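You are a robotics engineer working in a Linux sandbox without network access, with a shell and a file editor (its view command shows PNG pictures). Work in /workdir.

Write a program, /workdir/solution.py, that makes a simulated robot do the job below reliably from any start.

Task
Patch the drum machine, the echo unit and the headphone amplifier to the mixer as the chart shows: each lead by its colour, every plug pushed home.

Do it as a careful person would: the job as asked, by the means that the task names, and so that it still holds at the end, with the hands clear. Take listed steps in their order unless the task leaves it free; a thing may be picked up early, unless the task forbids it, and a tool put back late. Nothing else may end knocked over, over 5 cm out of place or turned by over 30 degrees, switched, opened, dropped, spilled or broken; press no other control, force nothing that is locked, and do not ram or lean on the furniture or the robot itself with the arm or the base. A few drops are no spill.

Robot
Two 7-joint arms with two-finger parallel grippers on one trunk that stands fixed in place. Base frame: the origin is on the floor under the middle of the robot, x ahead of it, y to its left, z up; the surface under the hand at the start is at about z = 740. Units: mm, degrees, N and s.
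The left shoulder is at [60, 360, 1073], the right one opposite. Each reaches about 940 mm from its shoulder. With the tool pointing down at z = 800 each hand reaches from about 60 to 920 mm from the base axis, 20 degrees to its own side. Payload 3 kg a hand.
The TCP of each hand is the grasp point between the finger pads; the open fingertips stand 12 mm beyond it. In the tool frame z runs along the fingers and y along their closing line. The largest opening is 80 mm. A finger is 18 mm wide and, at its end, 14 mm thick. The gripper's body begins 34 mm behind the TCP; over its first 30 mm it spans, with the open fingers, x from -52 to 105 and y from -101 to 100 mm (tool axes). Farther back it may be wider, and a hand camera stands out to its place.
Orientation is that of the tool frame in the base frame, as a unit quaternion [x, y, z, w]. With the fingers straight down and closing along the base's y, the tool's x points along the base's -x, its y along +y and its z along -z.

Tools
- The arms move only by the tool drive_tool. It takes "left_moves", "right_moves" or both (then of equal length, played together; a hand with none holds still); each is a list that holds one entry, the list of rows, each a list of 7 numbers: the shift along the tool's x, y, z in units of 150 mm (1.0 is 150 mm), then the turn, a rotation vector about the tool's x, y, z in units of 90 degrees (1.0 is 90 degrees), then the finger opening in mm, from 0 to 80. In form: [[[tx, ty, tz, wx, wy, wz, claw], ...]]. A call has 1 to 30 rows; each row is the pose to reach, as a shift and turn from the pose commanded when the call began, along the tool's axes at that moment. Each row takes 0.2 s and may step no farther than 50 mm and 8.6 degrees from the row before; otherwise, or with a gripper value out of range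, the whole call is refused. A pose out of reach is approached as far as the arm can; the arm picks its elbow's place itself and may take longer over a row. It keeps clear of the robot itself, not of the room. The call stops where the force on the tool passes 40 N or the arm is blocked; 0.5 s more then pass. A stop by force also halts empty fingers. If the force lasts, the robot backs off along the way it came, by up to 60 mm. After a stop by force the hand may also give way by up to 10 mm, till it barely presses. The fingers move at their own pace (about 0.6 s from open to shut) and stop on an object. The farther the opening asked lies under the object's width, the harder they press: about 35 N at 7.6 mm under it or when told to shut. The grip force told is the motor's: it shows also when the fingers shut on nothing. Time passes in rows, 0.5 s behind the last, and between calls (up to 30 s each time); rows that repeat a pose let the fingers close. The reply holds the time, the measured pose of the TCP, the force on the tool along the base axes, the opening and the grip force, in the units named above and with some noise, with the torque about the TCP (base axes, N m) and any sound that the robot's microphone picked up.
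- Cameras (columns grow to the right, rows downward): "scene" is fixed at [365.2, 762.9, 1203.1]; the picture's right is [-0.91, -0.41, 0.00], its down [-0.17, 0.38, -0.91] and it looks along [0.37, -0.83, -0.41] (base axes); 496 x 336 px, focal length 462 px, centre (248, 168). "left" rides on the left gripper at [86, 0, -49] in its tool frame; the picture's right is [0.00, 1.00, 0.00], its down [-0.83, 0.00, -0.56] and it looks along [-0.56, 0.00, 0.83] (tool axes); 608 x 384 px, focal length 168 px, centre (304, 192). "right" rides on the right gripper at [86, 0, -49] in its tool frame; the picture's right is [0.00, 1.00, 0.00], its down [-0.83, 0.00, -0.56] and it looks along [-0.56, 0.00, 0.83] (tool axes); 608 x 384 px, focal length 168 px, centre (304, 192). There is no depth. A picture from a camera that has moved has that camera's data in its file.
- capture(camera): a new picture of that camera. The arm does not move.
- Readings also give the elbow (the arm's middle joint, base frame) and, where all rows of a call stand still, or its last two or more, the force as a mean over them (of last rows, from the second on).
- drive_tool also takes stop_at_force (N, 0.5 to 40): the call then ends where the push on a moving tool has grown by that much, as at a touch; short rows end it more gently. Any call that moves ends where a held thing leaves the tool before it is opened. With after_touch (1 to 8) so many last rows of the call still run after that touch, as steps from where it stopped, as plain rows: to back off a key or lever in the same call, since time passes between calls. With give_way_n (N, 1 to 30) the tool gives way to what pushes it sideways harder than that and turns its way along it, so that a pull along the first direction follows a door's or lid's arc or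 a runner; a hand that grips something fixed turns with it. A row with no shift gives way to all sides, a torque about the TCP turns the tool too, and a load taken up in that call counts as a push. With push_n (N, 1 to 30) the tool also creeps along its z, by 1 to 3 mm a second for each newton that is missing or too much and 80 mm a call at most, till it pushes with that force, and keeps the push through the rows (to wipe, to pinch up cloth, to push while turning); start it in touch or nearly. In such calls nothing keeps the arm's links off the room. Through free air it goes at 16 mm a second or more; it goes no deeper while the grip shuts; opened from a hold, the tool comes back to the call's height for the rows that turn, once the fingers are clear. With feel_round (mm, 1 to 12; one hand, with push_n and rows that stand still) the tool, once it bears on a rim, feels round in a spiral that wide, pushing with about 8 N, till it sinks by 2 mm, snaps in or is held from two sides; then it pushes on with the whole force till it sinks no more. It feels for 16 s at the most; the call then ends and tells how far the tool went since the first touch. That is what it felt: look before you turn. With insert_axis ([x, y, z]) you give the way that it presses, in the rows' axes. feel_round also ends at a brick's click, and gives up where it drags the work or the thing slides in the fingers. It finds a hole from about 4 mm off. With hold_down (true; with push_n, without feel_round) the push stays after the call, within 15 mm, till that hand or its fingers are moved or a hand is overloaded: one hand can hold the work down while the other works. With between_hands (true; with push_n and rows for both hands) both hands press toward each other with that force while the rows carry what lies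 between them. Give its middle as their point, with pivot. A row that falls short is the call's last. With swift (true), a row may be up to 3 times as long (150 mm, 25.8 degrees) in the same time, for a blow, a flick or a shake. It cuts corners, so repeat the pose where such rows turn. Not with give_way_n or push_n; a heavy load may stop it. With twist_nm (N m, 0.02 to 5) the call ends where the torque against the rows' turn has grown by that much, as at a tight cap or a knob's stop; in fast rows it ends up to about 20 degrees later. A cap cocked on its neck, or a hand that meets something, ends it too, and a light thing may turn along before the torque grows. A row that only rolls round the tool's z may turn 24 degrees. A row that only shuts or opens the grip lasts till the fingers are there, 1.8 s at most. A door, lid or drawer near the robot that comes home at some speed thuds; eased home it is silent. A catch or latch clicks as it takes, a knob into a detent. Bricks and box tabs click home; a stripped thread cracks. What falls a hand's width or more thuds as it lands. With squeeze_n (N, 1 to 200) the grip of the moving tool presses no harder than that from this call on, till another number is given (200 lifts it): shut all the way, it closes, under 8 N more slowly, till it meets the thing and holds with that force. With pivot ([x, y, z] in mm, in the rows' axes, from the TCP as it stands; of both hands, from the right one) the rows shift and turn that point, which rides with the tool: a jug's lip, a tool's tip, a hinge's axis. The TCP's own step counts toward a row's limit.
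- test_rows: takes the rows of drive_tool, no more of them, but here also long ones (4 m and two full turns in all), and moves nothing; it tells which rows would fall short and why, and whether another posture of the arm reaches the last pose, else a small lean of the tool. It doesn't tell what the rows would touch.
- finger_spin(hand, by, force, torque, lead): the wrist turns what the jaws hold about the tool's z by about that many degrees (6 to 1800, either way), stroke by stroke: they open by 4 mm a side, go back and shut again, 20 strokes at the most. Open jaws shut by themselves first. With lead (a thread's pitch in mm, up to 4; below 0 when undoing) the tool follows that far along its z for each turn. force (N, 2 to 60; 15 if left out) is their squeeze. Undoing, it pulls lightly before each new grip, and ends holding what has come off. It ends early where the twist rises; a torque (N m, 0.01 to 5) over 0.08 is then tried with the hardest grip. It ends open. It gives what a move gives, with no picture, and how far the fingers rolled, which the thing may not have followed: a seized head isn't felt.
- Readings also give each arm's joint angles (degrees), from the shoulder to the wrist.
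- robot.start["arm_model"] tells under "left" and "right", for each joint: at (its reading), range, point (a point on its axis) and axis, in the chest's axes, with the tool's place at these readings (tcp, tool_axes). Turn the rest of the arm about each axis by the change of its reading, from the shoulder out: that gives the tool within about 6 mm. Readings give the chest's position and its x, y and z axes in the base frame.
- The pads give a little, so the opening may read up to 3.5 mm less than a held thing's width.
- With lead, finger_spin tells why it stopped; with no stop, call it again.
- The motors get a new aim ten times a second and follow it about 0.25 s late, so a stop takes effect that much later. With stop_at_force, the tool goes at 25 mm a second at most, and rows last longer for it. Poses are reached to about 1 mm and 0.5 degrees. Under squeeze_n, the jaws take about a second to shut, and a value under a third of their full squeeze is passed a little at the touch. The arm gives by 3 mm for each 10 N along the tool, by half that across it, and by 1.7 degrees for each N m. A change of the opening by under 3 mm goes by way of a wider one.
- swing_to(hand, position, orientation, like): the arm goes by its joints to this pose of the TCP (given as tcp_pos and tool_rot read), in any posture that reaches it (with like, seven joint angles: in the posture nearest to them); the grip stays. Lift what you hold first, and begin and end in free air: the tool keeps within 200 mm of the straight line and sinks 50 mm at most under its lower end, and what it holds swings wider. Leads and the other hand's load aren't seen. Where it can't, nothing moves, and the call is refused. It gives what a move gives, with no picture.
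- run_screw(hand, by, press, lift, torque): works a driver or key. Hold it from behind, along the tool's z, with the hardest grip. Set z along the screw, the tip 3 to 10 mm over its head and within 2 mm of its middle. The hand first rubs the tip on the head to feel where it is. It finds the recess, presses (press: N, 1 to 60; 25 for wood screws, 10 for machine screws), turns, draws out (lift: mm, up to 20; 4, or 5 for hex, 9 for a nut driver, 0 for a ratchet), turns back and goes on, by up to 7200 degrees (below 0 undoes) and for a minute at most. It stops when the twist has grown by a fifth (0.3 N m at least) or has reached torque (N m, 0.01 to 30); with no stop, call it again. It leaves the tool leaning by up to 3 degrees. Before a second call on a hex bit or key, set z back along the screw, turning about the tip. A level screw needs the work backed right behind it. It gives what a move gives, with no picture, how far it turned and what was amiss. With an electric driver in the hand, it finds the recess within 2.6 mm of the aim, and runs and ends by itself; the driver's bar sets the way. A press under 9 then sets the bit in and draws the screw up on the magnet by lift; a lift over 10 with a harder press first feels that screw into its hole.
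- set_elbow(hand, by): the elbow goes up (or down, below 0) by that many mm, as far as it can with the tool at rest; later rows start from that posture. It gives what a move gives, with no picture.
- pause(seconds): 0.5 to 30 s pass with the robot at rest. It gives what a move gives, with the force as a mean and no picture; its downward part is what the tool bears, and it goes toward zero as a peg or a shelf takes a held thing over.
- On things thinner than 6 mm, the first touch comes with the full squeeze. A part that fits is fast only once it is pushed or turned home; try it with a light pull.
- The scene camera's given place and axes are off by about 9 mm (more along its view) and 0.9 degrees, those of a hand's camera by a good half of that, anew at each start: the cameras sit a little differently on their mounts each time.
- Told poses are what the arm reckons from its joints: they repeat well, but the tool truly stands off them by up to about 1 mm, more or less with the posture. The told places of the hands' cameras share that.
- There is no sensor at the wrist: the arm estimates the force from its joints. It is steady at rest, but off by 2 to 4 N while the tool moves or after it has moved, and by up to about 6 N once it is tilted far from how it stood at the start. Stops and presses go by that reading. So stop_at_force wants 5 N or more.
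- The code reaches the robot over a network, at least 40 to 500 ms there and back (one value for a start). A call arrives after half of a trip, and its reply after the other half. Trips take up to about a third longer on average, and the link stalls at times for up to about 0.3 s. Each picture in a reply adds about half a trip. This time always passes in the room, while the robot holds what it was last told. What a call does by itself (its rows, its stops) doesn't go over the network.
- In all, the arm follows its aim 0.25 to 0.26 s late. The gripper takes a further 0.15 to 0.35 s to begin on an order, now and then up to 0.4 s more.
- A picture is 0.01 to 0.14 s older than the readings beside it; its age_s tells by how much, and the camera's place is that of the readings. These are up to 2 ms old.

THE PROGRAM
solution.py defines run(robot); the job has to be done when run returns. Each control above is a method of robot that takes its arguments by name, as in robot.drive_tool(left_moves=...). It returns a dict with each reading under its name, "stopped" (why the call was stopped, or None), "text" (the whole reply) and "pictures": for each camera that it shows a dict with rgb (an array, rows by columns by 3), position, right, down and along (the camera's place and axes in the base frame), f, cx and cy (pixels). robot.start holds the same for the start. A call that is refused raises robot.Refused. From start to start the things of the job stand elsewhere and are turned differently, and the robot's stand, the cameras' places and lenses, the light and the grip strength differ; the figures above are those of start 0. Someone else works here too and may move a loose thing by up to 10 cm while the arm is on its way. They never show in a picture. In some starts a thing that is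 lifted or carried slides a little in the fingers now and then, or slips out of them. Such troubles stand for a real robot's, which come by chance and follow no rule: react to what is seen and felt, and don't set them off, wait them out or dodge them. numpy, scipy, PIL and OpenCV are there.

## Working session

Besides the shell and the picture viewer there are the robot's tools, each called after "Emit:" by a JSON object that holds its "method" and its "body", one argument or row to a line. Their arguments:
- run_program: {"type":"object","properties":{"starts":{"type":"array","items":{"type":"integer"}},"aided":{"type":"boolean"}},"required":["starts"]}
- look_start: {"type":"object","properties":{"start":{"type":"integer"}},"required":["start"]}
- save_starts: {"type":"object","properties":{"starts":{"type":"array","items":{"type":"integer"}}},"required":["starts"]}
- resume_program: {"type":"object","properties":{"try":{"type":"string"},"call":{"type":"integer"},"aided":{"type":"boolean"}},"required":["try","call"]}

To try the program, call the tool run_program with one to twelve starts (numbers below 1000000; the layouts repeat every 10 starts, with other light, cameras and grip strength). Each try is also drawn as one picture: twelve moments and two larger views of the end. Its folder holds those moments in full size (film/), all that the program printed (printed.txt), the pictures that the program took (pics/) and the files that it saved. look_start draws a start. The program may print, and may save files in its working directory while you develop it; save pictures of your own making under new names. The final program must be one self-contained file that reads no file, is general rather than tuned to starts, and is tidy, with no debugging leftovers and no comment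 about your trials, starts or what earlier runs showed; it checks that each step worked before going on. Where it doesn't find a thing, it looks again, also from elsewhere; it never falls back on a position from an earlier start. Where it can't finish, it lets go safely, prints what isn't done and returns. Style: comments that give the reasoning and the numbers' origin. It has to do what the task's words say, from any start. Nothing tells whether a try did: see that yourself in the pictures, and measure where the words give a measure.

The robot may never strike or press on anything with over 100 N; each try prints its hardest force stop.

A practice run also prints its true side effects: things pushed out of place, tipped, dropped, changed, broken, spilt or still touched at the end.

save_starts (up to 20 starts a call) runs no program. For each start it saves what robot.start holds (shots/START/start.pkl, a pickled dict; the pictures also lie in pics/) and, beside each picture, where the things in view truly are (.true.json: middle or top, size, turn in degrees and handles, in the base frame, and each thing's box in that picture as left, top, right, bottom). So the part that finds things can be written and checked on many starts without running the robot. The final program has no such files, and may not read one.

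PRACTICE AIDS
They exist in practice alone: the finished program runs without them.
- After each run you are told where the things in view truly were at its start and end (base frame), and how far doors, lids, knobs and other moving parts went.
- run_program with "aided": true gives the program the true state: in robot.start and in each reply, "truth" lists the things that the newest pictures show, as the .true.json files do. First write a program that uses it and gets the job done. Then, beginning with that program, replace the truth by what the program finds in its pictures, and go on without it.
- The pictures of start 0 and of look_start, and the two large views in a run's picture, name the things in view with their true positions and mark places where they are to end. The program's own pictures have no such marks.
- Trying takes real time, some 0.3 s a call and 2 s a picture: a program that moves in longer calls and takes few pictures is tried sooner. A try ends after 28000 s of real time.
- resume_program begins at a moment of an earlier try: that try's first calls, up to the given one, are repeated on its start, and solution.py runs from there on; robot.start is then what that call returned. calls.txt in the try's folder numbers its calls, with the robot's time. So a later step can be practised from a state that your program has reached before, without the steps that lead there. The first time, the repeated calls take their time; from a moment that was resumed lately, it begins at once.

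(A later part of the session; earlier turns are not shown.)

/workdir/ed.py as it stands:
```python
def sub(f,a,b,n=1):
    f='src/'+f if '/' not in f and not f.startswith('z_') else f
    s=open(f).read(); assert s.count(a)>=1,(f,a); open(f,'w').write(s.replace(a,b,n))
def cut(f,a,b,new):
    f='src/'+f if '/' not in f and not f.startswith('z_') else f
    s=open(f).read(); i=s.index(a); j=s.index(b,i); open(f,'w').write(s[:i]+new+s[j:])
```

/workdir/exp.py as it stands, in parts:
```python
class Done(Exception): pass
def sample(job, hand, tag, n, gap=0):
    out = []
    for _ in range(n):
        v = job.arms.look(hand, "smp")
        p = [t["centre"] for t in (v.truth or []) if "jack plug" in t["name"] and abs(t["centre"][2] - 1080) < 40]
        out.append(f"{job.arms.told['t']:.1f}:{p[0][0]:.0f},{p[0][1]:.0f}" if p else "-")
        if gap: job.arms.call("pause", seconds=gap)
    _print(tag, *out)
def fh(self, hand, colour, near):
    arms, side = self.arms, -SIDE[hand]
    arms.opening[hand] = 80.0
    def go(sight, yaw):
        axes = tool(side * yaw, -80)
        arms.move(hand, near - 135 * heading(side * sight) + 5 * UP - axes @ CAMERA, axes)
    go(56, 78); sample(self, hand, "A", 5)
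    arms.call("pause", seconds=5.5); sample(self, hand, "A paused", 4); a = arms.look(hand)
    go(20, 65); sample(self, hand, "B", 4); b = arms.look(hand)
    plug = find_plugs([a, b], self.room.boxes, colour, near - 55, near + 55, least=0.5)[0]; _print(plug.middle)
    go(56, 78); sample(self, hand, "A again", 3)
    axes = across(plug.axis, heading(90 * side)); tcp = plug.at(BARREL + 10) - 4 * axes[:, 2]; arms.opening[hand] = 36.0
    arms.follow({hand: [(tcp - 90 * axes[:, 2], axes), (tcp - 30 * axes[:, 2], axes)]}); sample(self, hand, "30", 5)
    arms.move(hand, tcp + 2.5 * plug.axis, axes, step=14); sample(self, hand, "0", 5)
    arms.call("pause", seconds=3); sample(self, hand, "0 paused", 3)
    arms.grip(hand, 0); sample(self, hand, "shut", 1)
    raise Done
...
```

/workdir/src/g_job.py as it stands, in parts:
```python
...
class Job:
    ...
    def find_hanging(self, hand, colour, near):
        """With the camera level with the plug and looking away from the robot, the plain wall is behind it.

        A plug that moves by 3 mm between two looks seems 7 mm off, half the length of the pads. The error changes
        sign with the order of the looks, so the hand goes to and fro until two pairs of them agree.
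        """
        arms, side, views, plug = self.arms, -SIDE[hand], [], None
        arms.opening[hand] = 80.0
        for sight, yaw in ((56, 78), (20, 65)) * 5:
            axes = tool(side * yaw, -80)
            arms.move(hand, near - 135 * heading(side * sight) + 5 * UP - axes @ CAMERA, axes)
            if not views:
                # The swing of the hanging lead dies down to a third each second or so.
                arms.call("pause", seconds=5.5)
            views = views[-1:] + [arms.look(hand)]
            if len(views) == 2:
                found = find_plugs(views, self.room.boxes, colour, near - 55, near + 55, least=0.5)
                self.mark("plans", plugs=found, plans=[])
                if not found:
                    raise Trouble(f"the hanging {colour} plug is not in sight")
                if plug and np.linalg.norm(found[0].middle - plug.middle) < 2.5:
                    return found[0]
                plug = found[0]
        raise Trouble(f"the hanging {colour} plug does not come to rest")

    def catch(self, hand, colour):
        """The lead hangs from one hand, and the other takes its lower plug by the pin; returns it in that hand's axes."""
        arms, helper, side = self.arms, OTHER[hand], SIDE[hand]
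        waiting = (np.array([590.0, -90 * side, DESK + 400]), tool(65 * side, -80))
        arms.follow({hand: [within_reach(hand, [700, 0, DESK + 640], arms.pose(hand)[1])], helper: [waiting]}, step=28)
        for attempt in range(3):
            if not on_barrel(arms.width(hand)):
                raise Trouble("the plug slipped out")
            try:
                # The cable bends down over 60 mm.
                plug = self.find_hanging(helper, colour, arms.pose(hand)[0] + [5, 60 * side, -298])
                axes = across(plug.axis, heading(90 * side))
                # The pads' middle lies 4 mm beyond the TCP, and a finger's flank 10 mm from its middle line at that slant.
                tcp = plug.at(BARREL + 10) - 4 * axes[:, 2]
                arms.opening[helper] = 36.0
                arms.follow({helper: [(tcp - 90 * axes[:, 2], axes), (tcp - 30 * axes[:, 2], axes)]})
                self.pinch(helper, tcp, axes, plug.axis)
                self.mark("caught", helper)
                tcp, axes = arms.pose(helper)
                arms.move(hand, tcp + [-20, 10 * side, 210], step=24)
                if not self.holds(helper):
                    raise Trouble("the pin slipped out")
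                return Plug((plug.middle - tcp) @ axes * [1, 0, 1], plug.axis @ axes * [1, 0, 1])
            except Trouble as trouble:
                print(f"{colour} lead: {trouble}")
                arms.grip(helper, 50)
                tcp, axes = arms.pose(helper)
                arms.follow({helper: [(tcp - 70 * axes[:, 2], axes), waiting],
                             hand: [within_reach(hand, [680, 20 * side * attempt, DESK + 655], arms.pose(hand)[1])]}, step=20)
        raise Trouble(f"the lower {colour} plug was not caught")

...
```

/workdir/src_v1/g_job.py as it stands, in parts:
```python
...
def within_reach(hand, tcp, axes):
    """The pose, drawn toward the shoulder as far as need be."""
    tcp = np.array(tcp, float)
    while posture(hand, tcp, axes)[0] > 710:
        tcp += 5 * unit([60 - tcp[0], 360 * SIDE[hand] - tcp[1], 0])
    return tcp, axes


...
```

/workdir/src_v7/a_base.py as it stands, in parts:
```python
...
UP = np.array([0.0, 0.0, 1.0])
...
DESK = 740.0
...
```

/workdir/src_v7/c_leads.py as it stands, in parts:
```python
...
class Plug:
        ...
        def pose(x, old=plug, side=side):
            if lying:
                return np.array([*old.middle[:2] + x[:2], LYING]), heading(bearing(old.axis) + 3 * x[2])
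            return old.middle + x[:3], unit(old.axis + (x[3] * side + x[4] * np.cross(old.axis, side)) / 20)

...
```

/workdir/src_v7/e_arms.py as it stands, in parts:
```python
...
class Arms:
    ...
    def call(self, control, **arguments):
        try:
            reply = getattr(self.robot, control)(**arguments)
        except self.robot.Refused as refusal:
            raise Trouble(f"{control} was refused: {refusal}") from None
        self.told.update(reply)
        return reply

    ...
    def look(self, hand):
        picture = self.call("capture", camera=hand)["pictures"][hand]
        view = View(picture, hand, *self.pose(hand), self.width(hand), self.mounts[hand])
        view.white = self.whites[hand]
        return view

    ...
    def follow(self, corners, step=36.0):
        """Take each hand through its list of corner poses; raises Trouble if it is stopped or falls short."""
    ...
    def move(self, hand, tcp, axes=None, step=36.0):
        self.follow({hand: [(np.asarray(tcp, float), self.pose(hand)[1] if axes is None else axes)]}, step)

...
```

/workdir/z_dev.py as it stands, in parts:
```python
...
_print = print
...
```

View /workdir/v/a.png

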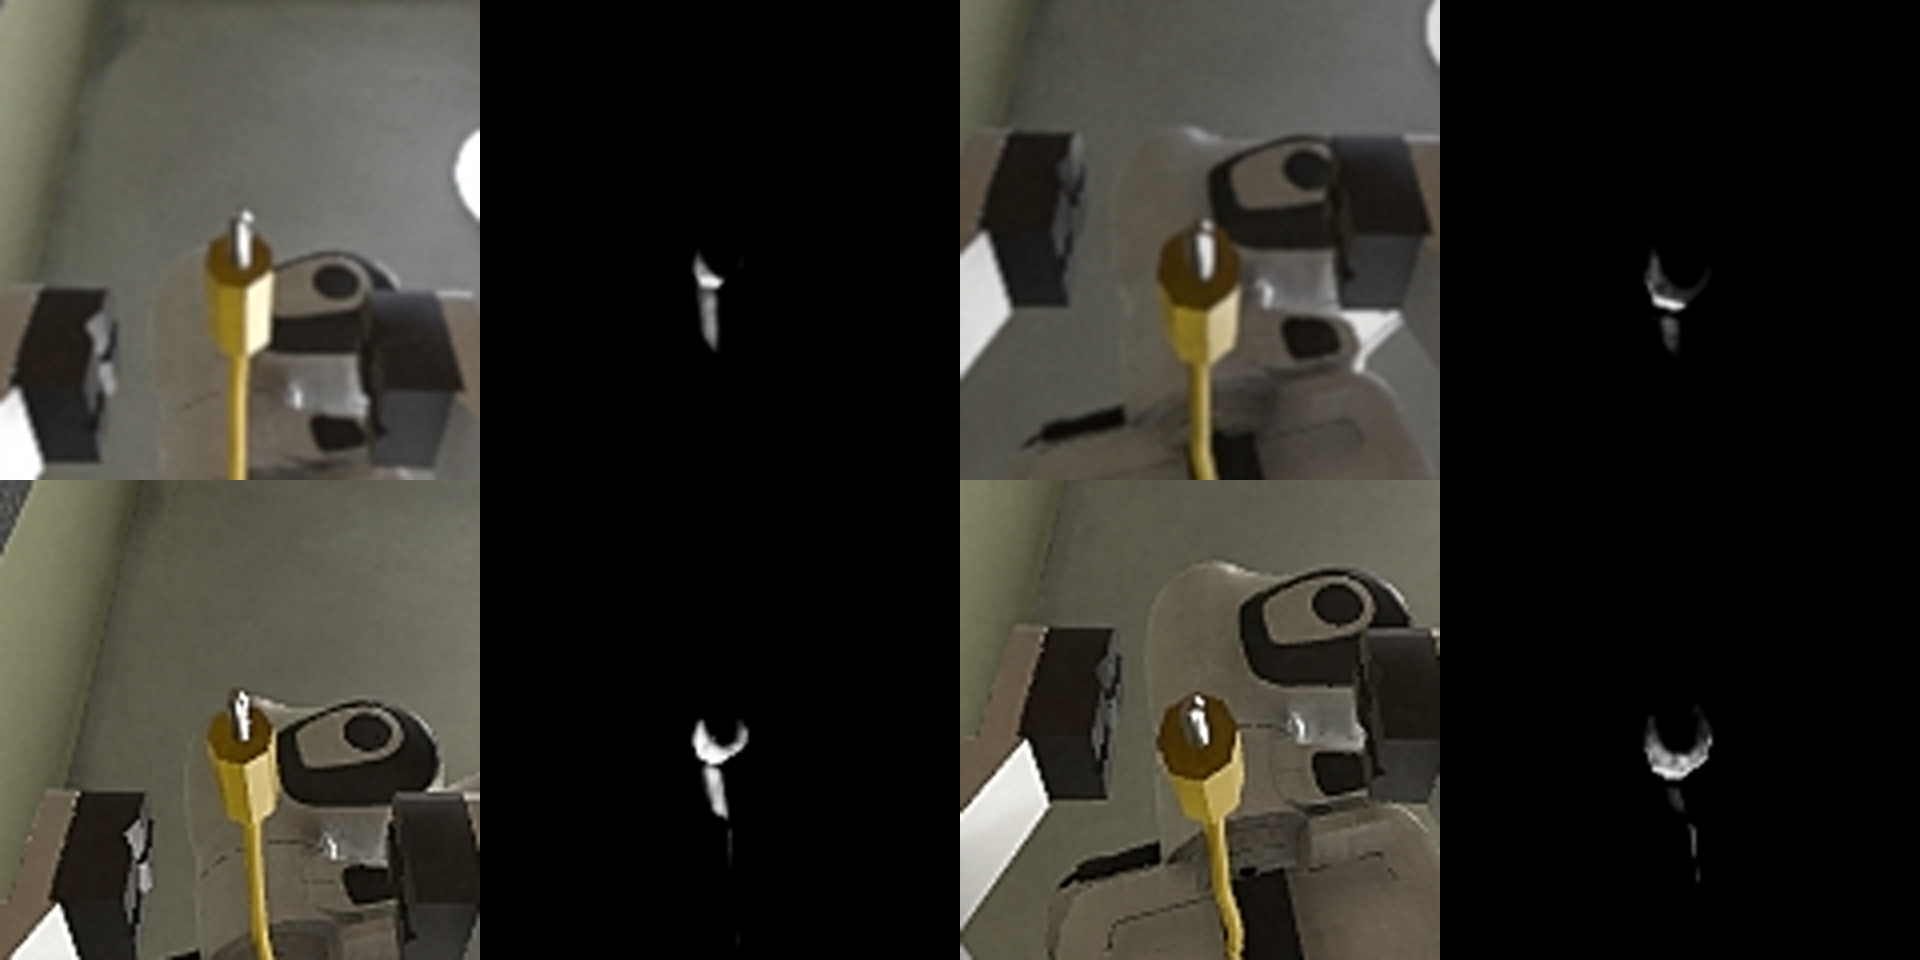

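```bash
cd /workdir; python - <<'E'
from ed import *
cut('g_job.py','''            if not views:
                # The swing''','''            views = views[-1:]''','')
sub('g_job.py','''        arms.follow({hand: [within_reach(hand, [700, 0, DESK + 640], arms.pose(hand)[1])], helper: [waiting]}, step=28)
        for attempt in range(3):
''','''        for attempt in range(3):
            top, holding = within_reach(hand, [700 - 10 * attempt, 10 * side * attempt, DESK + 640], arms.pose(hand)[1])
            arms.follow({hand: [(top - 66 * UP, holding)], helper: [waiting]}, step=28)
            # The lead swings and creeps for seconds before it hangs plumb; a slow rise gives it that time.
            arms.move(hand, top, step=1.6)
''')
sub('g_job.py','''                arms.follow({helper: [(tcp - 70 * axes[:, 2], axes), waiting],
                             hand: [within_reach(hand, [680, 20 * side * attempt, DESK + 655], arms.pose(hand)[1])]}, step=20)
''','''                arms.move(helper, tcp - 70 * axes[:, 2], step=20)
''')
s=open('exp.py').read()
s=s.replace('''    go(56, 78); sample(self, hand, "A", 5)
    arms.call("pause", seconds=5.5); sample(self, hand, "A paused", 4); a = arms.look(hand)''','''    go(56, 78); sample(self, hand, "A", 1); a = arms.look(hand)''')
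import re
s=re.sub(r'(sample\(self, hand, "[^"]*"), \d\)',r'\1, 1)',s).replace('_print(tag, *out)','_print(tag, *out, end=" | ")')
open('exp.py','w').write(s)
E
sed -n '/def find_hanging/,/def carry/p' src/g_job.py; ./build.sh dev
```

```text
    def find_hanging(self, hand, colour, near):
        """With the camera level with the plug and looking away from the robot, the plain wall is behind it.

        A plug that moves by 3 mm between two looks seems 7 mm off, half the length of the pads. The error changes
        sign with the order of the looks, so the hand goes to and fro until two pairs of them agree.
        """
        arms, side, views, plug = self.arms, -SIDE[hand], [], None
        arms.opening[hand] = 80.0
        for sight, yaw in ((56, 78), (20, 65)) * 5:
            axes = tool(side * yaw, -80)
            arms.move(hand, near - 135 * heading(side * sight) + 5 * UP - axes @ CAMERA, axes)
            views = views[-1:] + [arms.look(hand)]
            if len(views) == 2:
                found = find_plugs(views, self.room.boxes, colour, near - 55, near + 55, least=0.5)
                self.mark("plans", plugs=found, plans=[])
                if not found:
                    raise Trouble(f"the hanging {colour} plug is not in sight")
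                if plug and np.linalg.norm(found[0].middle - plug.middle) < 2.5:
                    return found[0]
                plug = found[0]
        raise Trouble(f"the hanging {colour} plug does not come to rest")

    def catch(self, hand, colour):
        """The lead hangs from one hand, and the other takes its lower plug by the pin; returns it in that hand's axes."""
        arms, helper, side = self.arms, OTHER[hand], SIDE[hand]
        waiting = (np.array([590.0, -90 * side, DESK + 400]), tool(65 * side, -80))
        for attempt in range(3):
            top, holding = within_reach(hand, [700 - 10 * attempt, 10 * side * attempt, DESK + 640], arms.pose(hand)[1])
            arms.follow({hand: [(top - 66 * UP, holding)], helper: [waiting]}, step=28)
            # The lead swings and creeps for seconds before it hangs plumb; a slow rise gives it that time.
            arms.move(hand, top, step=1.6)
            if not on_barrel(arms.width(hand)):
                raise Trouble("the plug slipped out")
            try:
                # The cable bends down over 60 mm.
                plug = self.find_hanging(helper, colour, arms.pose(hand)[0] + [5, 60 * side, -298])
                axes = across(plug.axis, heading(90 * side))
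                # The pads' middle lies 4 mm beyond the TCP, and a finger's flank 10 mm from its middle line at that slant.
                tcp = plug.at(BARREL + 10) - 4 * axes[:, 2]
                arms.opening[helper] = 36.0
                arms.follow({helper: [(tcp - 90 * axes[:, 2], axes), (tcp - 30 * axes[:, 2], axes)]})
                self.pinch(helper, tcp, axes, plug.axis)
                self.mark("caught", helper)
                tcp, axes = arms.pose(helper)
                arms.move(hand, tcp + [-20, 10 * side, 210], step=24)
                if not self.holds(helper):
                    raise Trouble("the pin slipped out")
                return Plug((plug.middle - tcp) @ axes * [1, 0, 1], plug.axis @ axes * [1, 0, 1])
            except Trouble as trouble:
                print(f"{colour} lead: {trouble}")
                arms.grip(helper, 50)
                tcp, axes = arms.pose(helper)
                arms.move(helper, tcp - 70 * axes[:, 2], step=20)
        raise Trouble(f"the lower {colour} plug was not caught")

    def carry(self, hand, key):
1944 solution.py
```

Emit:
{"method": "run_program", "body": {
  "starts": [38,49,42,74],
  "aided": true
}}

```text
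start 38: the program ran to its end; ended at 137 s after 84 calls; force stops 0; side effects: mix yellow lead a is still touched; mix yellow lead b is still touched; picture: runs/040_start38/film.png
truly, at the start (base frame, mm): red patch lead middle [730.0, 147.0, 743.0]; red jack plug middle [717.0, 316.0, 746.0], turned -166.0 degrees; red jack plug middle [742.0, -21.0, 746.0], turned 6.0 degrees; orange patch lead middle [807.0, 110.0, 744.0]; orange jack plug middle [804.0, 279.0, 746.0], turned -89.0 degrees; orange jack plug middle [811.0, -59.0, 746.0], turned -165.0 degrees; yellow patch lead middle [808.0, 192.0, 743.0]; yellow jack plug middle [785.0, 360.0, 746.0], turned -171.0 degrees; yellow jack plug middle [831.0, 25.0, 746.0], turned -41.0 degrees; green patch lead middle [855.0, 102.0, 743.0]; green jack plug middle [855.0, 271.0, 746.0], turned -177.0 degrees; green jack plug middle [855.0, -67.0, 746.0], turned 180.0 degrees; blue patch lead middle [746.0, -341.0, 743.0]; blue jack plug middle [763.0, -173.0, 746.0], turned -6.0 degrees; blue jack plug middle [728.0, -509.0, 746.0], turned -28.0 degrees; purple patch lead middle [793.0, -382.0, 743.0]
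truly, at the end (base frame, mm): red patch lead middle [730.0, 147.0, 743.0]; red jack plug middle [717.0, 316.0, 746.0], turned -166.0 degrees; red jack plug middle [742.0, -21.0, 746.0], turned 6.0 degrees; orange patch lead middle [818.0, 113.0, 743.0]; orange jack plug middle [805.0, 281.0, 746.0], turned -157.0 degrees; orange jack plug middle [812.0, -55.0, 746.0], turned -28.0 degrees; yellow patch lead middle [724.0, 48.0, 1248.0]; yellow jack plug middle [698.0, -8.0, 1382.0], turned -12.0 degrees; yellow jack plug middle [728.0, 54.0, 1079.0], turned 144.0 degrees; green patch lead middle [855.0, 102.0, 743.0]; green jack plug middle [855.0, 271.0, 746.0], turned -177.0 degrees; green jack plug middle [855.0, -67.0, 746.0], turned 180.0 degrees; blue patch lead middle [746.0, -341.0, 743.0]; blue jack plug middle [763.0, -173.0, 746.0], turned -6.0 degrees; blue jack plug middle [728.0, -509.0, 746.0], turned -28.0 degrees; purple patch lead middle [793.0, -382.0, 743.0]
A 121.9:727,54 | B 123.4:727,54 | [ 727.5   52.8 1080.9]
A again 126.8:727,54 | 30 129.0:727,54 | 0 130.5:727,54 | 0 paused 134.3:727,54 | shut 136.9:728,54 |

start 49: the program ran to its end; ended at 129 s after 81 calls; force stops 0; side effects: mix yellow lead a is still touched; mix yellow lead b is still touched; picture: runs/040_start49/film.png
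truly, at the start (base frame, mm): red patch lead middle [733.0, 137.0, 743.0]; red jack plug middle [733.0, 306.0, 746.0], turned 178.0 degrees; red jack plug middle [734.0, -32.0, 746.0], turned 179.0 degrees; orange patch lead middle [774.0, 55.0, 743.0]; orange jack plug middle [794.0, 222.0, 746.0], turned 172.0 degrees; orange jack plug middle [753.0, -113.0, 746.0], turned -6.0 degrees; yellow patch lead middle [825.0, 96.0, 743.0]; yellow jack plug middle [837.0, 265.0, 746.0], turned 175.0 degrees; yellow jack plug middle [812.0, -72.0, 746.0], turned -3.0 degrees; green patch lead middle [884.0, 35.0, 743.0]; green jack plug middle [881.0, 204.0, 746.0], turned -176.0 degrees; green jack plug middle [887.0, -134.0, 746.0], turned -179.0 degrees; blue patch lead middle [746.0, -383.0, 743.0]; blue jack plug middle [750.0, -214.0, 746.0], turned -2.0 degrees; blue jack plug middle [741.0, -552.0, 746.0], turned -23.0 degrees; purple patch lead middle [788.0, -436.0, 743.0]
truly, at the end (base frame, mm): red patch lead middle [733.0, 137.0, 743.0]; red jack plug middle [733.0, 306.0, 746.0], turned 178.0 degrees; orange patch lead middle [774.0, 55.0, 743.0]; orange jack plug middle [794.0, 222.0, 746.0], turned 172.0 degrees; orange jack plug middle [753.0, -113.0, 746.0], turned -6.0 degrees; yellow patch lead middle [722.0, 49.0, 1249.0]; yellow jack plug middle [698.0, -9.0, 1382.0], turned -13.0 degrees; yellow jack plug middle [726.0, 55.0, 1080.0], turned 146.0 degrees; green patch lead middle [884.0, 35.0, 743.0]; green jack plug middle [881.0, 204.0, 746.0], turned -176.0 degrees; green jack plug middle [887.0, -134.0, 746.0], turned -179.0 degrees; blue patch lead middle [746.0, -383.0, 743.0]; blue jack plug middle [750.0, -214.0, 746.0], turned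 -2.0 degrees; blue jack plug middle [741.0, -552.0, 746.0], turned -23.0 degrees; purple patch lead middle [788.0, -436.0, 743.0]; purple jack plug middle [798.0, -268.0, 746.0], turned 11.0 degrees
A 116.6:726,55 | B 118.0:726,55 | [ 725.8   54.9 1082.3]
A again 120.3:726,55 | 30 122.4:726,55 | 0 123.7:726,55 | 0 paused 127.6:726,55 | shut 129.3:726,55 |

start 42: the program ran to its end; ended at 136 s after 82 calls; force stops 0; side effects: mix yellow lead a is still touched; mix yellow lead b is still touched; picture: runs/040_start42/film.png
truly, at the start (base frame, mm): red patch lead middle [742.0, 176.0, 743.0]; red jack plug middle [732.0, 344.0, 746.0], turned 163.0 degrees; red jack plug middle [753.0, 7.0, 746.0], turned 5.0 degrees; orange patch lead middle [783.0, 195.0, 743.0]; orange jack plug middle [771.0, 364.0, 746.0], turned -177.0 degrees; orange jack plug middle [795.0, 26.0, 746.0], turned 5.0 degrees; yellow patch lead middle [825.0, 224.0, 743.0]; yellow jack plug middle [824.0, 393.0, 746.0], turned 180.0 degrees; yellow jack plug middle [827.0, 55.0, 746.0], turned 1.0 degrees; green patch lead middle [868.0, 207.0, 743.0]; green jack plug middle [878.0, 376.0, 746.0], turned 180.0 degrees; green jack plug middle [857.0, 38.0, 746.0], turned 176.0 degrees; blue patch lead middle [744.0, -238.0, 743.0]; blue jack plug middle [743.0, -69.0, 746.0], turned 0.0 degrees; blue jack plug middle [746.0, -407.0, 746.0], turned -21.0 degrees; purple patch lead middle [776.0, -307.0, 743.0]
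truly, at the end (base frame, mm): red patch lead middle [742.0, 176.0, 743.0]; red jack plug middle [732.0, 344.0, 746.0], turned 163.0 degrees; red jack plug middle [753.0, 7.0, 746.0], turned 5.0 degrees; orange patch lead middle [783.0, 195.0, 743.0]; orange jack plug middle [771.0, 364.0, 746.0], turned -177.0 degrees; orange jack plug middle [795.0, 26.0, 746.0], turned 5.0 degrees; yellow patch lead middle [722.0, 49.0, 1248.0]; yellow jack plug middle [699.0, -8.0, 1382.0], turned -12.0 degrees; yellow jack plug middle [725.0, 55.0, 1079.0], turned 147.0 degrees; green patch lead middle [868.0, 207.0, 743.0]; green jack plug middle [878.0, 376.0, 746.0], turned 180.0 degrees; green jack plug middle [857.0, 38.0, 746.0], turned 176.0 degrees; blue patch lead middle [744.0, -238.0, 743.0]; blue jack plug middle [743.0, -69.0, 746.0], turned 0.0 degrees; purple patch lead middle [776.0, -307.0, 743.0]; purple jack plug middle [783.0, -138.0, 746.0], turned 14.0 degrees
A 121.1:725,55 | B 122.9:725,55 | [ 725.5   55.2 1080.7]
A again 125.9:725,55 | 30 128.4:725,55 | 0 129.9:725,55 | 0 paused 133.9:725,55 | shut 135.9:725,55 |

start 74: the program ran to its end; ended at 123 s after 80 calls; force stops 0; side effects: mix yellow lead a is still touched; mix yellow lead b is still touched; picture: runs/040_start74/film.png
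truly, at the start (base frame, mm): red patch lead middle [758.0, 233.0, 743.0]; red jack plug middle [756.0, 402.0, 746.0], turned 179.0 degrees; red jack plug middle [761.0, 64.0, 746.0], turned 179.0 degrees; orange patch lead middle [796.0, 238.0, 743.0]; orange jack plug middle [797.0, 407.0, 746.0], turned 179.0 degrees; orange jack plug middle [796.0, 69.0, 746.0], turned 1.0 degrees; yellow patch lead middle [837.0, 221.0, 743.0]; yellow jack plug middle [842.0, 390.0, 746.0], turned 178.0 degrees; yellow jack plug middle [831.0, 52.0, 746.0], turned -1.0 degrees; green patch lead middle [901.0, 193.0, 743.0]; green jack plug middle [931.0, 360.0, 746.0], turned 173.0 degrees; green jack plug middle [872.0, 27.0, 746.0], turned 170.0 degrees; blue patch lead middle [758.0, -248.0, 744.0]; blue jack plug middle [764.0, -80.0, 746.0], turned 167.0 degrees; blue jack plug middle [762.0, -417.0, 746.0], turned -72.0 degrees; purple patch lead middle [790.0, -187.0, 743.0]
truly, at the end (base frame, mm): red patch lead middle [758.0, 233.0, 743.0]; red jack plug middle [756.0, 402.0, 746.0], turned 179.0 degrees; red jack plug middle [761.0, 64.0, 746.0], turned 179.0 degrees; orange patch lead middle [796.0, 238.0, 743.0]; orange jack plug middle [797.0, 407.0, 746.0], turned 179.0 degrees; orange jack plug middle [796.0, 69.0, 746.0], turned 1.0 degrees; yellow patch lead middle [722.0, 48.0, 1248.0]; yellow jack plug middle [697.0, -10.0, 1382.0], turned -13.0 degrees; yellow jack plug middle [725.0, 53.0, 1080.0], turned 146.0 degrees; green patch lead middle [901.0, 193.0, 743.0]; green jack plug middle [931.0, 360.0, 746.0], turned 173.0 degrees; green jack plug middle [872.0, 27.0, 746.0], turned 170.0 degrees; blue patch lead middle [758.0, -248.0, 744.0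]; blue jack plug middle [764.0, -80.0, 746.0], turned 167.0 degrees; blue jack plug middle [762.0, -417.0, 746.0], turned -72.0 degrees; purple patch lead middle [790.0, -187.0, 743.0]
A 109.9:725,54 | B 111.4:725,54 | [ 725.5   54.2 1081.6]
A again 113.9:725,54 | 30 116.1:725,54 | 0 117.4:725,54 | 0 paused 121.1:725,54 | shut 123.0:725,53 |
```

```bash
cd /workdir && ls && cat build.sh && wc -l src/*.py && cat exp.py | head -50
```

```text
__pycache__
a.txt
b.txt
build.sh
cal.pkl
cal0.pkl
cal0.py
crop.py
dev.py
drops.py
ed.py
exp.py
ik.py
kin.py
lib0.py
mk2.py
mkres.py
mont.py
pics
plugs.pkl
runs
seg.py
shots
sim1.txt
solution.py
src
src_v1
src_v2
src_v3
src_v4
src_v5
src_v6
src_v7
start0
sv.py
t1.py
t10.py
t11.py
t12.py
t13.py
t14.py
t15.py
t16.py
t17.py
t18.py
t19.py
t2.py
t20.py
t21.py
t22.py
t23.py
t24.py
t25.py
t26.py
t27.py
t28.py
t29.py
t3.py
t30.py
t31.py
t32.py
t33.py
t34.py
t35.py
t36.py
t37.py
t38.py
t39.py
t4.py
t40.py
t41.py
t42.py
t43.py
t44.py
t45.py
t46.py
t47.py
t48.py
t5.py
t50.py
t51.py
t52.py
t53.py
t54.py
t55.py
t56.py
t57.py
t58.py
t59.py
t6.py
t60.py
t61.py
t62.py
t63.py
t64.py
t65.py
t66.py
t7.py
t8.py
t9.py
tools.py
tr.py
v
z_dev.py
#!/bin/bash
cd /workdir
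if [ "$1" = dev ]; then cat src/*.py z_dev.py exp.py > solution.py; else cat src/*.py | grep -v 'self\.mark(' > solution.py; fi
python -m py_compile solution.py && wc -l solution.py
   94 src/a_base.py
  189 src/b_boxes.py
  268 src/c_leads.py
  123 src/d_room.py
  193 src/e_arms.py
  202 src/f_grasp.py
  749 src/g_job.py
 1818 total
class Done(Exception): pass
def sample(job, hand, tag, n, gap=0):
    out = []
    for _ in range(n):
        v = job.arms.look(hand, "smp")
        p = [t["centre"] for t in (v.truth or []) if "jack plug" in t["name"] and abs(t["centre"][2] - 1080) < 40]
        out.append(f"{job.arms.told['t']:.1f}:{p[0][0]:.0f},{p[0][1]:.0f}" if p else "-")
        if gap: job.arms.call("pause", seconds=gap)
    _print(tag, *out, end=" | ")
def fh(self, hand, colour, near):
    arms, side = self.arms, -SIDE[hand]
    arms.opening[hand] = 80.0
    def go(sight, yaw):
        axes = tool(side * yaw, -80)
        arms.move(hand, near - 135 * heading(side * sight) + 5 * UP - axes @ CAMERA, axes)
    go(56, 78); sample(self, hand, "A", 1); a = arms.look(hand)
    go(20, 65); sample(self, hand, "B", 1); b = arms.look(hand)
    plug = find_plugs([a, b], self.room.boxes, colour, near - 55, near + 55, least=0.5)[0]; _print(plug.middle)
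    go(56, 78); sample(self, hand, "A again", 1)
    axes = across(plug.axis, heading(90 * side)); tcp = plug.at(BARREL + 10) - 4 * axes[:, 2]; arms.opening[hand] = 36.0
    arms.follow({hand: [(tcp - 90 * axes[:, 2], axes), (tcp - 30 * axes[:, 2], axes)]}); sample(self, hand, "30", 1)
    arms.move(hand, tcp + 2.5 * plug.axis, axes, step=14); sample(self, hand, "0", 1)
    arms.call("pause", seconds=3); sample(self, hand, "0 paused", 1)
    arms.grip(hand, 0); sample(self, hand, "shut", 1)
    raise Done
Job.find_hanging = fh
def run(robot):
    job = Job(robot); job.survey((0, 0, 0)); job.park(*HANDS)
    try: job.plug_one("yellow", False, True)
    except Done: pass
```

```bash
cd /workdir && : > exp.py && cat src/a_base.py src/b_boxes.py
```

```text
"""Patch the drum machine, the echo unit and the headphone amplifier to the mixer."""
import copy
import itertools

import cv2
import numpy as np
from scipy import ndimage
from scipy.optimize import least_squares, minimize
from scipy.spatial.transform import Rotation

UP = np.array([0.0, 0.0, 1.0])
HANDS = ("left", "right")
SIDE = {"left": 1.0, "right": -1.0}
OTHER = {"left": "right", "right": "left"}
DESK = 740.0


class Trouble(Exception):
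    """A step did not work; the caller looks afresh and tries again."""


# ---------------------------------------------------------------- geometry

def unit(v):
    v = np.asarray(v, float)
    return v / np.maximum(np.linalg.norm(v, axis=-1, keepdims=True), 1e-9)


def turn(axis, degrees):
    return Rotation.from_rotvec(unit(axis) * np.radians(degrees)).as_matrix()


def heading(degrees):
    return np.array([np.cos(np.radians(degrees)), np.sin(np.radians(degrees)), 0.0])


def bearing(v):
    return np.degrees(np.arctan2(v[1], v[0]))


def tool(yaw, pitch=0.0, roll=0.0):
    """Tool axes. All zero: fingers down, camera on the robot's side. Pitch above 0 raises the camera."""
    return turn(UP, yaw) @ np.diag([-1.0, 1.0, -1.0]) @ turn([0, 1, 0], pitch) @ turn([1, 0, 0], roll)


def grid(*axes):
    return np.stack(np.meshgrid(*axes, indexing="ij"), -1)


class View:
    """A picture with its camera's place, corrected by the camera's measured mounting error."""

    def __init__(self, picture, hand, tcp, axes, opening, mount):
        self.rgb = np.asarray(picture["rgb"], np.float32)
        self.grey = self.rgb.mean(2)
        self.f, self.centre = picture["f"], np.array([picture["cx"], picture["cy"]], float)
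        self.told_eye = np.array(picture["position"], float)
        self.told_axes = np.column_stack([picture["right"], picture["down"], picture["along"]]).astype(float)
        self.hand, self.tcp, self.tool, self.opening = hand, tcp, axes, opening
        self.white = np.ones(3, np.float32)
        self.remount(mount)

    def remount(self, mount):
        """mount: shift (mm) and turn (degrees) of the camera along its own axes."""
        self.cache = {}
        self.eye = self.told_eye + self.told_axes @ mount[:3]
        self.axes = self.told_axes @ Rotation.from_rotvec(mount[3:], degrees=True).as_matrix()

    def project(self, points):
        """Pixel places (the first pixel's middle is 0); far outside for what lies behind the camera."""
        q = (np.asarray(points, float) - self.eye) @ self.axes
        uv = self.centre - 0.5 + self.f * q[..., :2] / np.maximum(q[..., 2:], 1.0)
        return np.where(q[..., 2:] > 1.0, uv, -999.0)

    def ray(self, uv):
        xy = (np.asarray(uv, float) + 0.5 - self.centre) / self.f
        return unit(np.concatenate([xy, np.ones_like(xy[..., :1])], -1) @ self.axes.T)

    def on_level(self, uv, z):
        d = self.ray(uv)
        return self.eye + d * ((z - self.eye[2]) / np.minimum(d[..., 2], -1e-3))[..., None]

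    def sample(self, image, points, outside=0.0):
        """The image's values where these points of the room show."""
        uv = np.clip(self.project(points), -999, 9999).astype(np.float32)
        count = uv[..., 0].size
        flat = np.pad(uv.reshape(-1, 2), ((0, -count % 256), (0, 0))).reshape(-1, 256, 2)
        out = cv2.remap(image, flat, None, cv2.INTER_LINEAR, borderValue=(outside,) * 4)
        return out.reshape((-1,) + image.shape[2:])[:count].reshape(uv.shape[:-1] + image.shape[2:])

    def sees(self, points, margin=4):
        uv = self.project(points)
        size = np.array(self.rgb.shape[1::-1])
        return np.all((uv > margin) & (uv < size - 1 - margin), -1)


# ---------------------------------------------------------------- the four boxes

# Panels as measured in rectified pictures, from the panel's middle: u toward the back, v to the left.
# tint is the panel's colour as a share of the colour of its jacks' collars.
BOX_DEPTH = 136.0
PANELS = {
    "drum machine": dict(width=166.0, height=45.0, tint=(1.10, 1.10, 0.95), jacks={
        "KICK": (45.0, -16.3), "HAT": (45.0, -58.3), "SNARE": (2.0, -16.3), "TOM": (2.0, -58.3)}),
    "mixer": dict(width=238.0, height=50.5, tint=(0.50, 0.53, 0.58), jacks={
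        "CH 1": (45.0, 96.8), "CH 3": (45.0, 51.8), "SEND": (45.0, -43.5), "LEFT": (45.0, -91.5),
        "CH 2": (2.0, 96.8), "CH 4": (2.0, 51.8), "RETURN": (2.0, -43.5), "RIGHT": (2.0, -91.5)}),
    "echo unit": dict(width=78.0, height=45.0, tint=(0.22, 0.66, 0.63), jacks={
        "IN": (45.0, 0.0), "OUT": (2.0, 0.0)}),
    "headphone amp": dict(width=86.0, height=45.0, tint=(0.22, 0.22, 0.23), jacks={
        "LEFT": (45.0, 0.0), "RIGHT": (2.0, 0.0)}),
}
ROW_GAP = 43.0


class Box:
    def __init__(self, name, middle, yaw):
        self.name, self.middle, self.yaw = name, np.array(middle, float), yaw
        self.panel = PANELS[name]
        self.half = np.array([BOX_DEPTH, self.panel["width"]]) / 2

    def place(self, u, v, w=0.0):
        """A point of the panel's frame in the room."""
        return self.middle + turn(UP, self.yaw) @ [u, v, w]

    def local(self, points):
        return (np.asarray(points, float) - self.middle) @ turn(UP, self.yaw)

    def jack(self, label):
        return self.place(*self.panel["jacks"][label])

    def distance(self, points):
        """From the casing; below 0 inside it."""
        q = self.local(points)
        d = np.concatenate([np.abs(q[..., :2]) - self.half, q[..., 2:]], -1)
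        return np.linalg.norm(np.maximum(d, 0), axis=-1) + np.minimum(d.max(-1), 0)

    def corners(self, grow=0.0):
        low = DESK - self.middle[2]
        return np.array([self.place(a * (self.half[0] + grow), b * (self.half[1] + grow), w)
                         for a in (-1, 1) for b in (-1, 1) for w in (low, grow)])


def jack_likeness(top_view, step):
    """A jack is a dark 5 mm hole in an evenly bright 14 mm collar; lettering is not even all round."""
    smooth = cv2.GaussianBlur(top_view, (0, 0), 0.7 / step)
    around = [ndimage.shift(smooth, 4.7 / step * heading(a)[:2], order=1, mode="nearest") for a in range(0, 360, 30)]
    low, high = np.min(around, 0), np.max(around, 0)
    return (low - smooth - 0.5 * (high - low)) / (high + 20.0)


def find_jacks(view, z, middle, reach, step=1.0):
    """Jacks on the level z within reach (x, y) of middle."""
    points = grid(np.arange(-reach[0], reach[0], step), np.arange(-reach[1], reach[1], step), [0.0])[:, :, 0]
    points = points + [middle[0], middle[1], z]
    score = jack_likeness(view.sample(view.grey, points), step)
    return points[(score > 0.04) & (score == ndimage.maximum_filter(score, int(9 / step)))]


def centre_jack(view, guess, reach=5.0):
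    """The hole's middle on the level of guess, to a tenth of a millimetre or two, or None."""
    step = 0.25
    span = np.arange(-reach - 5, reach + 5.01, step)
    points = grid(span, span, [0.0])[:, :, 0] + guess
    if not view.sees(points[::len(span) - 1, ::len(span) - 1]).all():
        return None
    radius = np.linalg.norm(grid(*[np.arange(-5, 5.01, step)] * 2), axis=-1)
    pattern = cv2.GaussianBlur((radius > 2.3).astype(np.float32), (0, 0), 0.8 / step)
    match = cv2.matchTemplate(view.sample(view.grey, points), pattern, cv2.TM_CCOEFF_NORMED,
                              mask=(radius <= 5).astype(np.float32))
    match = np.nan_to_num(match, nan=0.0, posinf=0.0, neginf=0.0)
    peak = np.unravel_index(match.argmax(), match.shape)
    if match[peak] < 0.75 or min(peak) == 0 or max(peak) == len(match) - 1:
        return None
    weight = np.maximum(match - 0.93 * match[peak], 0)
    weight[np.linalg.norm(grid(*[np.arange(len(match))] * 2) - peak, axis=-1) > 6] = 0
    return guess + np.append(np.array(ndimage.center_of_mass(weight)) * step - reach, 0.0)


def collar_colour(view, jack):
    return np.median(view.sample(view.rgb, [jack + 4.7 * heading(a) for a in range(0, 360, 45)]), 0)


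def shows_open(view, jack):
    """An open hole is far darker than its collar; the shade at a barrel's foot is only a little so."""
    hole = centre_jack(view, jack)
    return hole is not None and view.sample(view.grey, [hole])[0] < 0.6 * collar_colour(view, hole).min()


def panel_name(view, back, front):
    """Which box a column of two jacks belongs to, by the panel's colour beside them."""
    side = np.cross(UP, unit(back - front))
    beside = [j + s * side for j in (back, front) for s in (-14, -11, 11, 14)]
    tint = np.median(view.sample(view.rgb, beside), 0) / (collar_colour(view, back) + 1)

    def unlike(name):
        d = np.log(tint + 0.05) - np.log(np.array(PANELS[name]["tint"]) + 0.05)
        return abs(d.mean()) + 2 * d.std()
    name = min(PANELS, key=unlike)
    return name if unlike(name) < 0.7 else None


def fit_box(name, found):
    """The panel's pose that puts its jacks on the places found, {label: point}."""
    model = np.array([complex(*PANELS[name]["jacks"][label]) for label in found])
    seen = np.array([complex(*p[:2]) for p in found.values()])
    spin = np.vdot(model - model.mean(), seen - seen.mean())
    middle = seen.mean() - model.mean() * spin / abs(spin)
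    return Box(name, [middle.real, middle.imag, np.mean([p[2] for p in found.values()])], np.degrees(np.angle(spin)))


def boxes_in(view):
    """Each column of two jacks proposes a pose for its box; it counts if it explains most of that box's jacks."""
    columns = {}
    for back, front in itertools.permutations(find_jacks(view, DESK + 47, view.eye + [90, 0, 0], (190, 330)), 2):
        if abs(np.linalg.norm(back - front) - ROW_GAP) < 5 and abs(bearing(back - front)) < 35:
            columns.setdefault(panel_name(view, back, front), []).append((back, front))
    columns.pop(None, None)
    for name, pairs in columns.items():
        labels, jacks = list(PANELS[name]["jacks"]), np.concatenate(pairs)
        for pair, column in itertools.product(pairs, zip(labels, labels[len(labels) // 2:])):
            found = dict(zip(column, pair))
            for _ in range(3):
                box = fit_box(name, found)
                for label in labels:
                    gaps = np.linalg.norm(jacks - box.jack(label), axis=1)
                    if gaps.min() < 9:
                        found[label] = jacks[gaps.argmin()]
            if len(found) > len(labels) / 2:
                yield box


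def find_boxes(views):
    """For each box, the pose on which most views agree."""
    seen = [box for view in views for box in boxes_in(view)]

    def support(box):
        return sum(max(25 - np.linalg.norm(b.middle - box.middle), 0) for b in seen if b.name == box.name)
    return {box.name: box for box in sorted(seen, key=support)}


def calibrate(views, boxes):
    """Both cameras' mounting errors and colour casts, and the boxes' poses, from the jacks seen from all sides."""
    names = list(boxes)
    x = np.concatenate([np.zeros(12)] + [[*boxes[n].middle, boxes[n].yaw] for n in names])
    # The mounts are off by some 5 mm and half a degree, more along the view.
    spread = np.tile([4.0, 4.0, 8.0, 0.7, 0.7, 0.7], 2)

    def unpack(x):
        for view in views:
            view.remount(x[:6] if view.hand == "left" else x[6:12])
        return {n: Box(n, p[:3], p[3]) for n, p in zip(names, x[12:].reshape(-1, 4))}

    def misfit(x):
        now = unpack(x)
        jacks = {(n, label): now[n].jack(label) for n in names for label in PANELS[n]["jacks"]}
        pixels = [view.project(jacks[key]) - uv for view, key, uv in sights]
        return np.concatenate(pixels + [0.3 * x[:12] / spread])

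    for reach, slack in ((14.0, 3.0), (7.0, 1.0), (3.0, 0.3)):
        now, sights = unpack(x), []
        for view, n in itertools.product(views, names):
            for label in PANELS[n]["jacks"]:
                guess = now[n].jack(label)
                sight = guess - view.eye
                if np.linalg.norm(sight) < 330 and unit(sight)[2] < -0.4:
                    hole = centre_jack(view, guess, reach)
                    if hole is not None:
                        sights.append((view, (n, label), view.project(hole)))
        if len(sights) < 30:
            raise Trouble("too few jacks seen to set up the cameras")
        x = least_squares(misfit, x, loss="cauchy", f_scale=slack, max_nfev=25).x
    error = np.median(np.linalg.norm(misfit(x)[:-12].reshape(-1, 2), axis=1))
    if error > 0.8:
        raise Trouble("the pictures of the jacks do not agree")
    boxes, whites = unpack(x), {}
    if any(abs(box.middle[2] - DESK - box.panel["height"]) > 2.5 for box in boxes.values()):
        raise Trouble("a box was taken for another")
    for hand in HANDS:
        collars = np.array([collar_colour(v, boxes[n].jack(label)) for v, (n, label), _ in sights
                            if v.hand == hand and n != "drum machine"])
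        whites[hand] = np.median(collars / collars.mean(1, keepdims=True), 0).astype(np.float32)
    return {"left": x[:6], "right": x[6:12]}, whites, boxes
```

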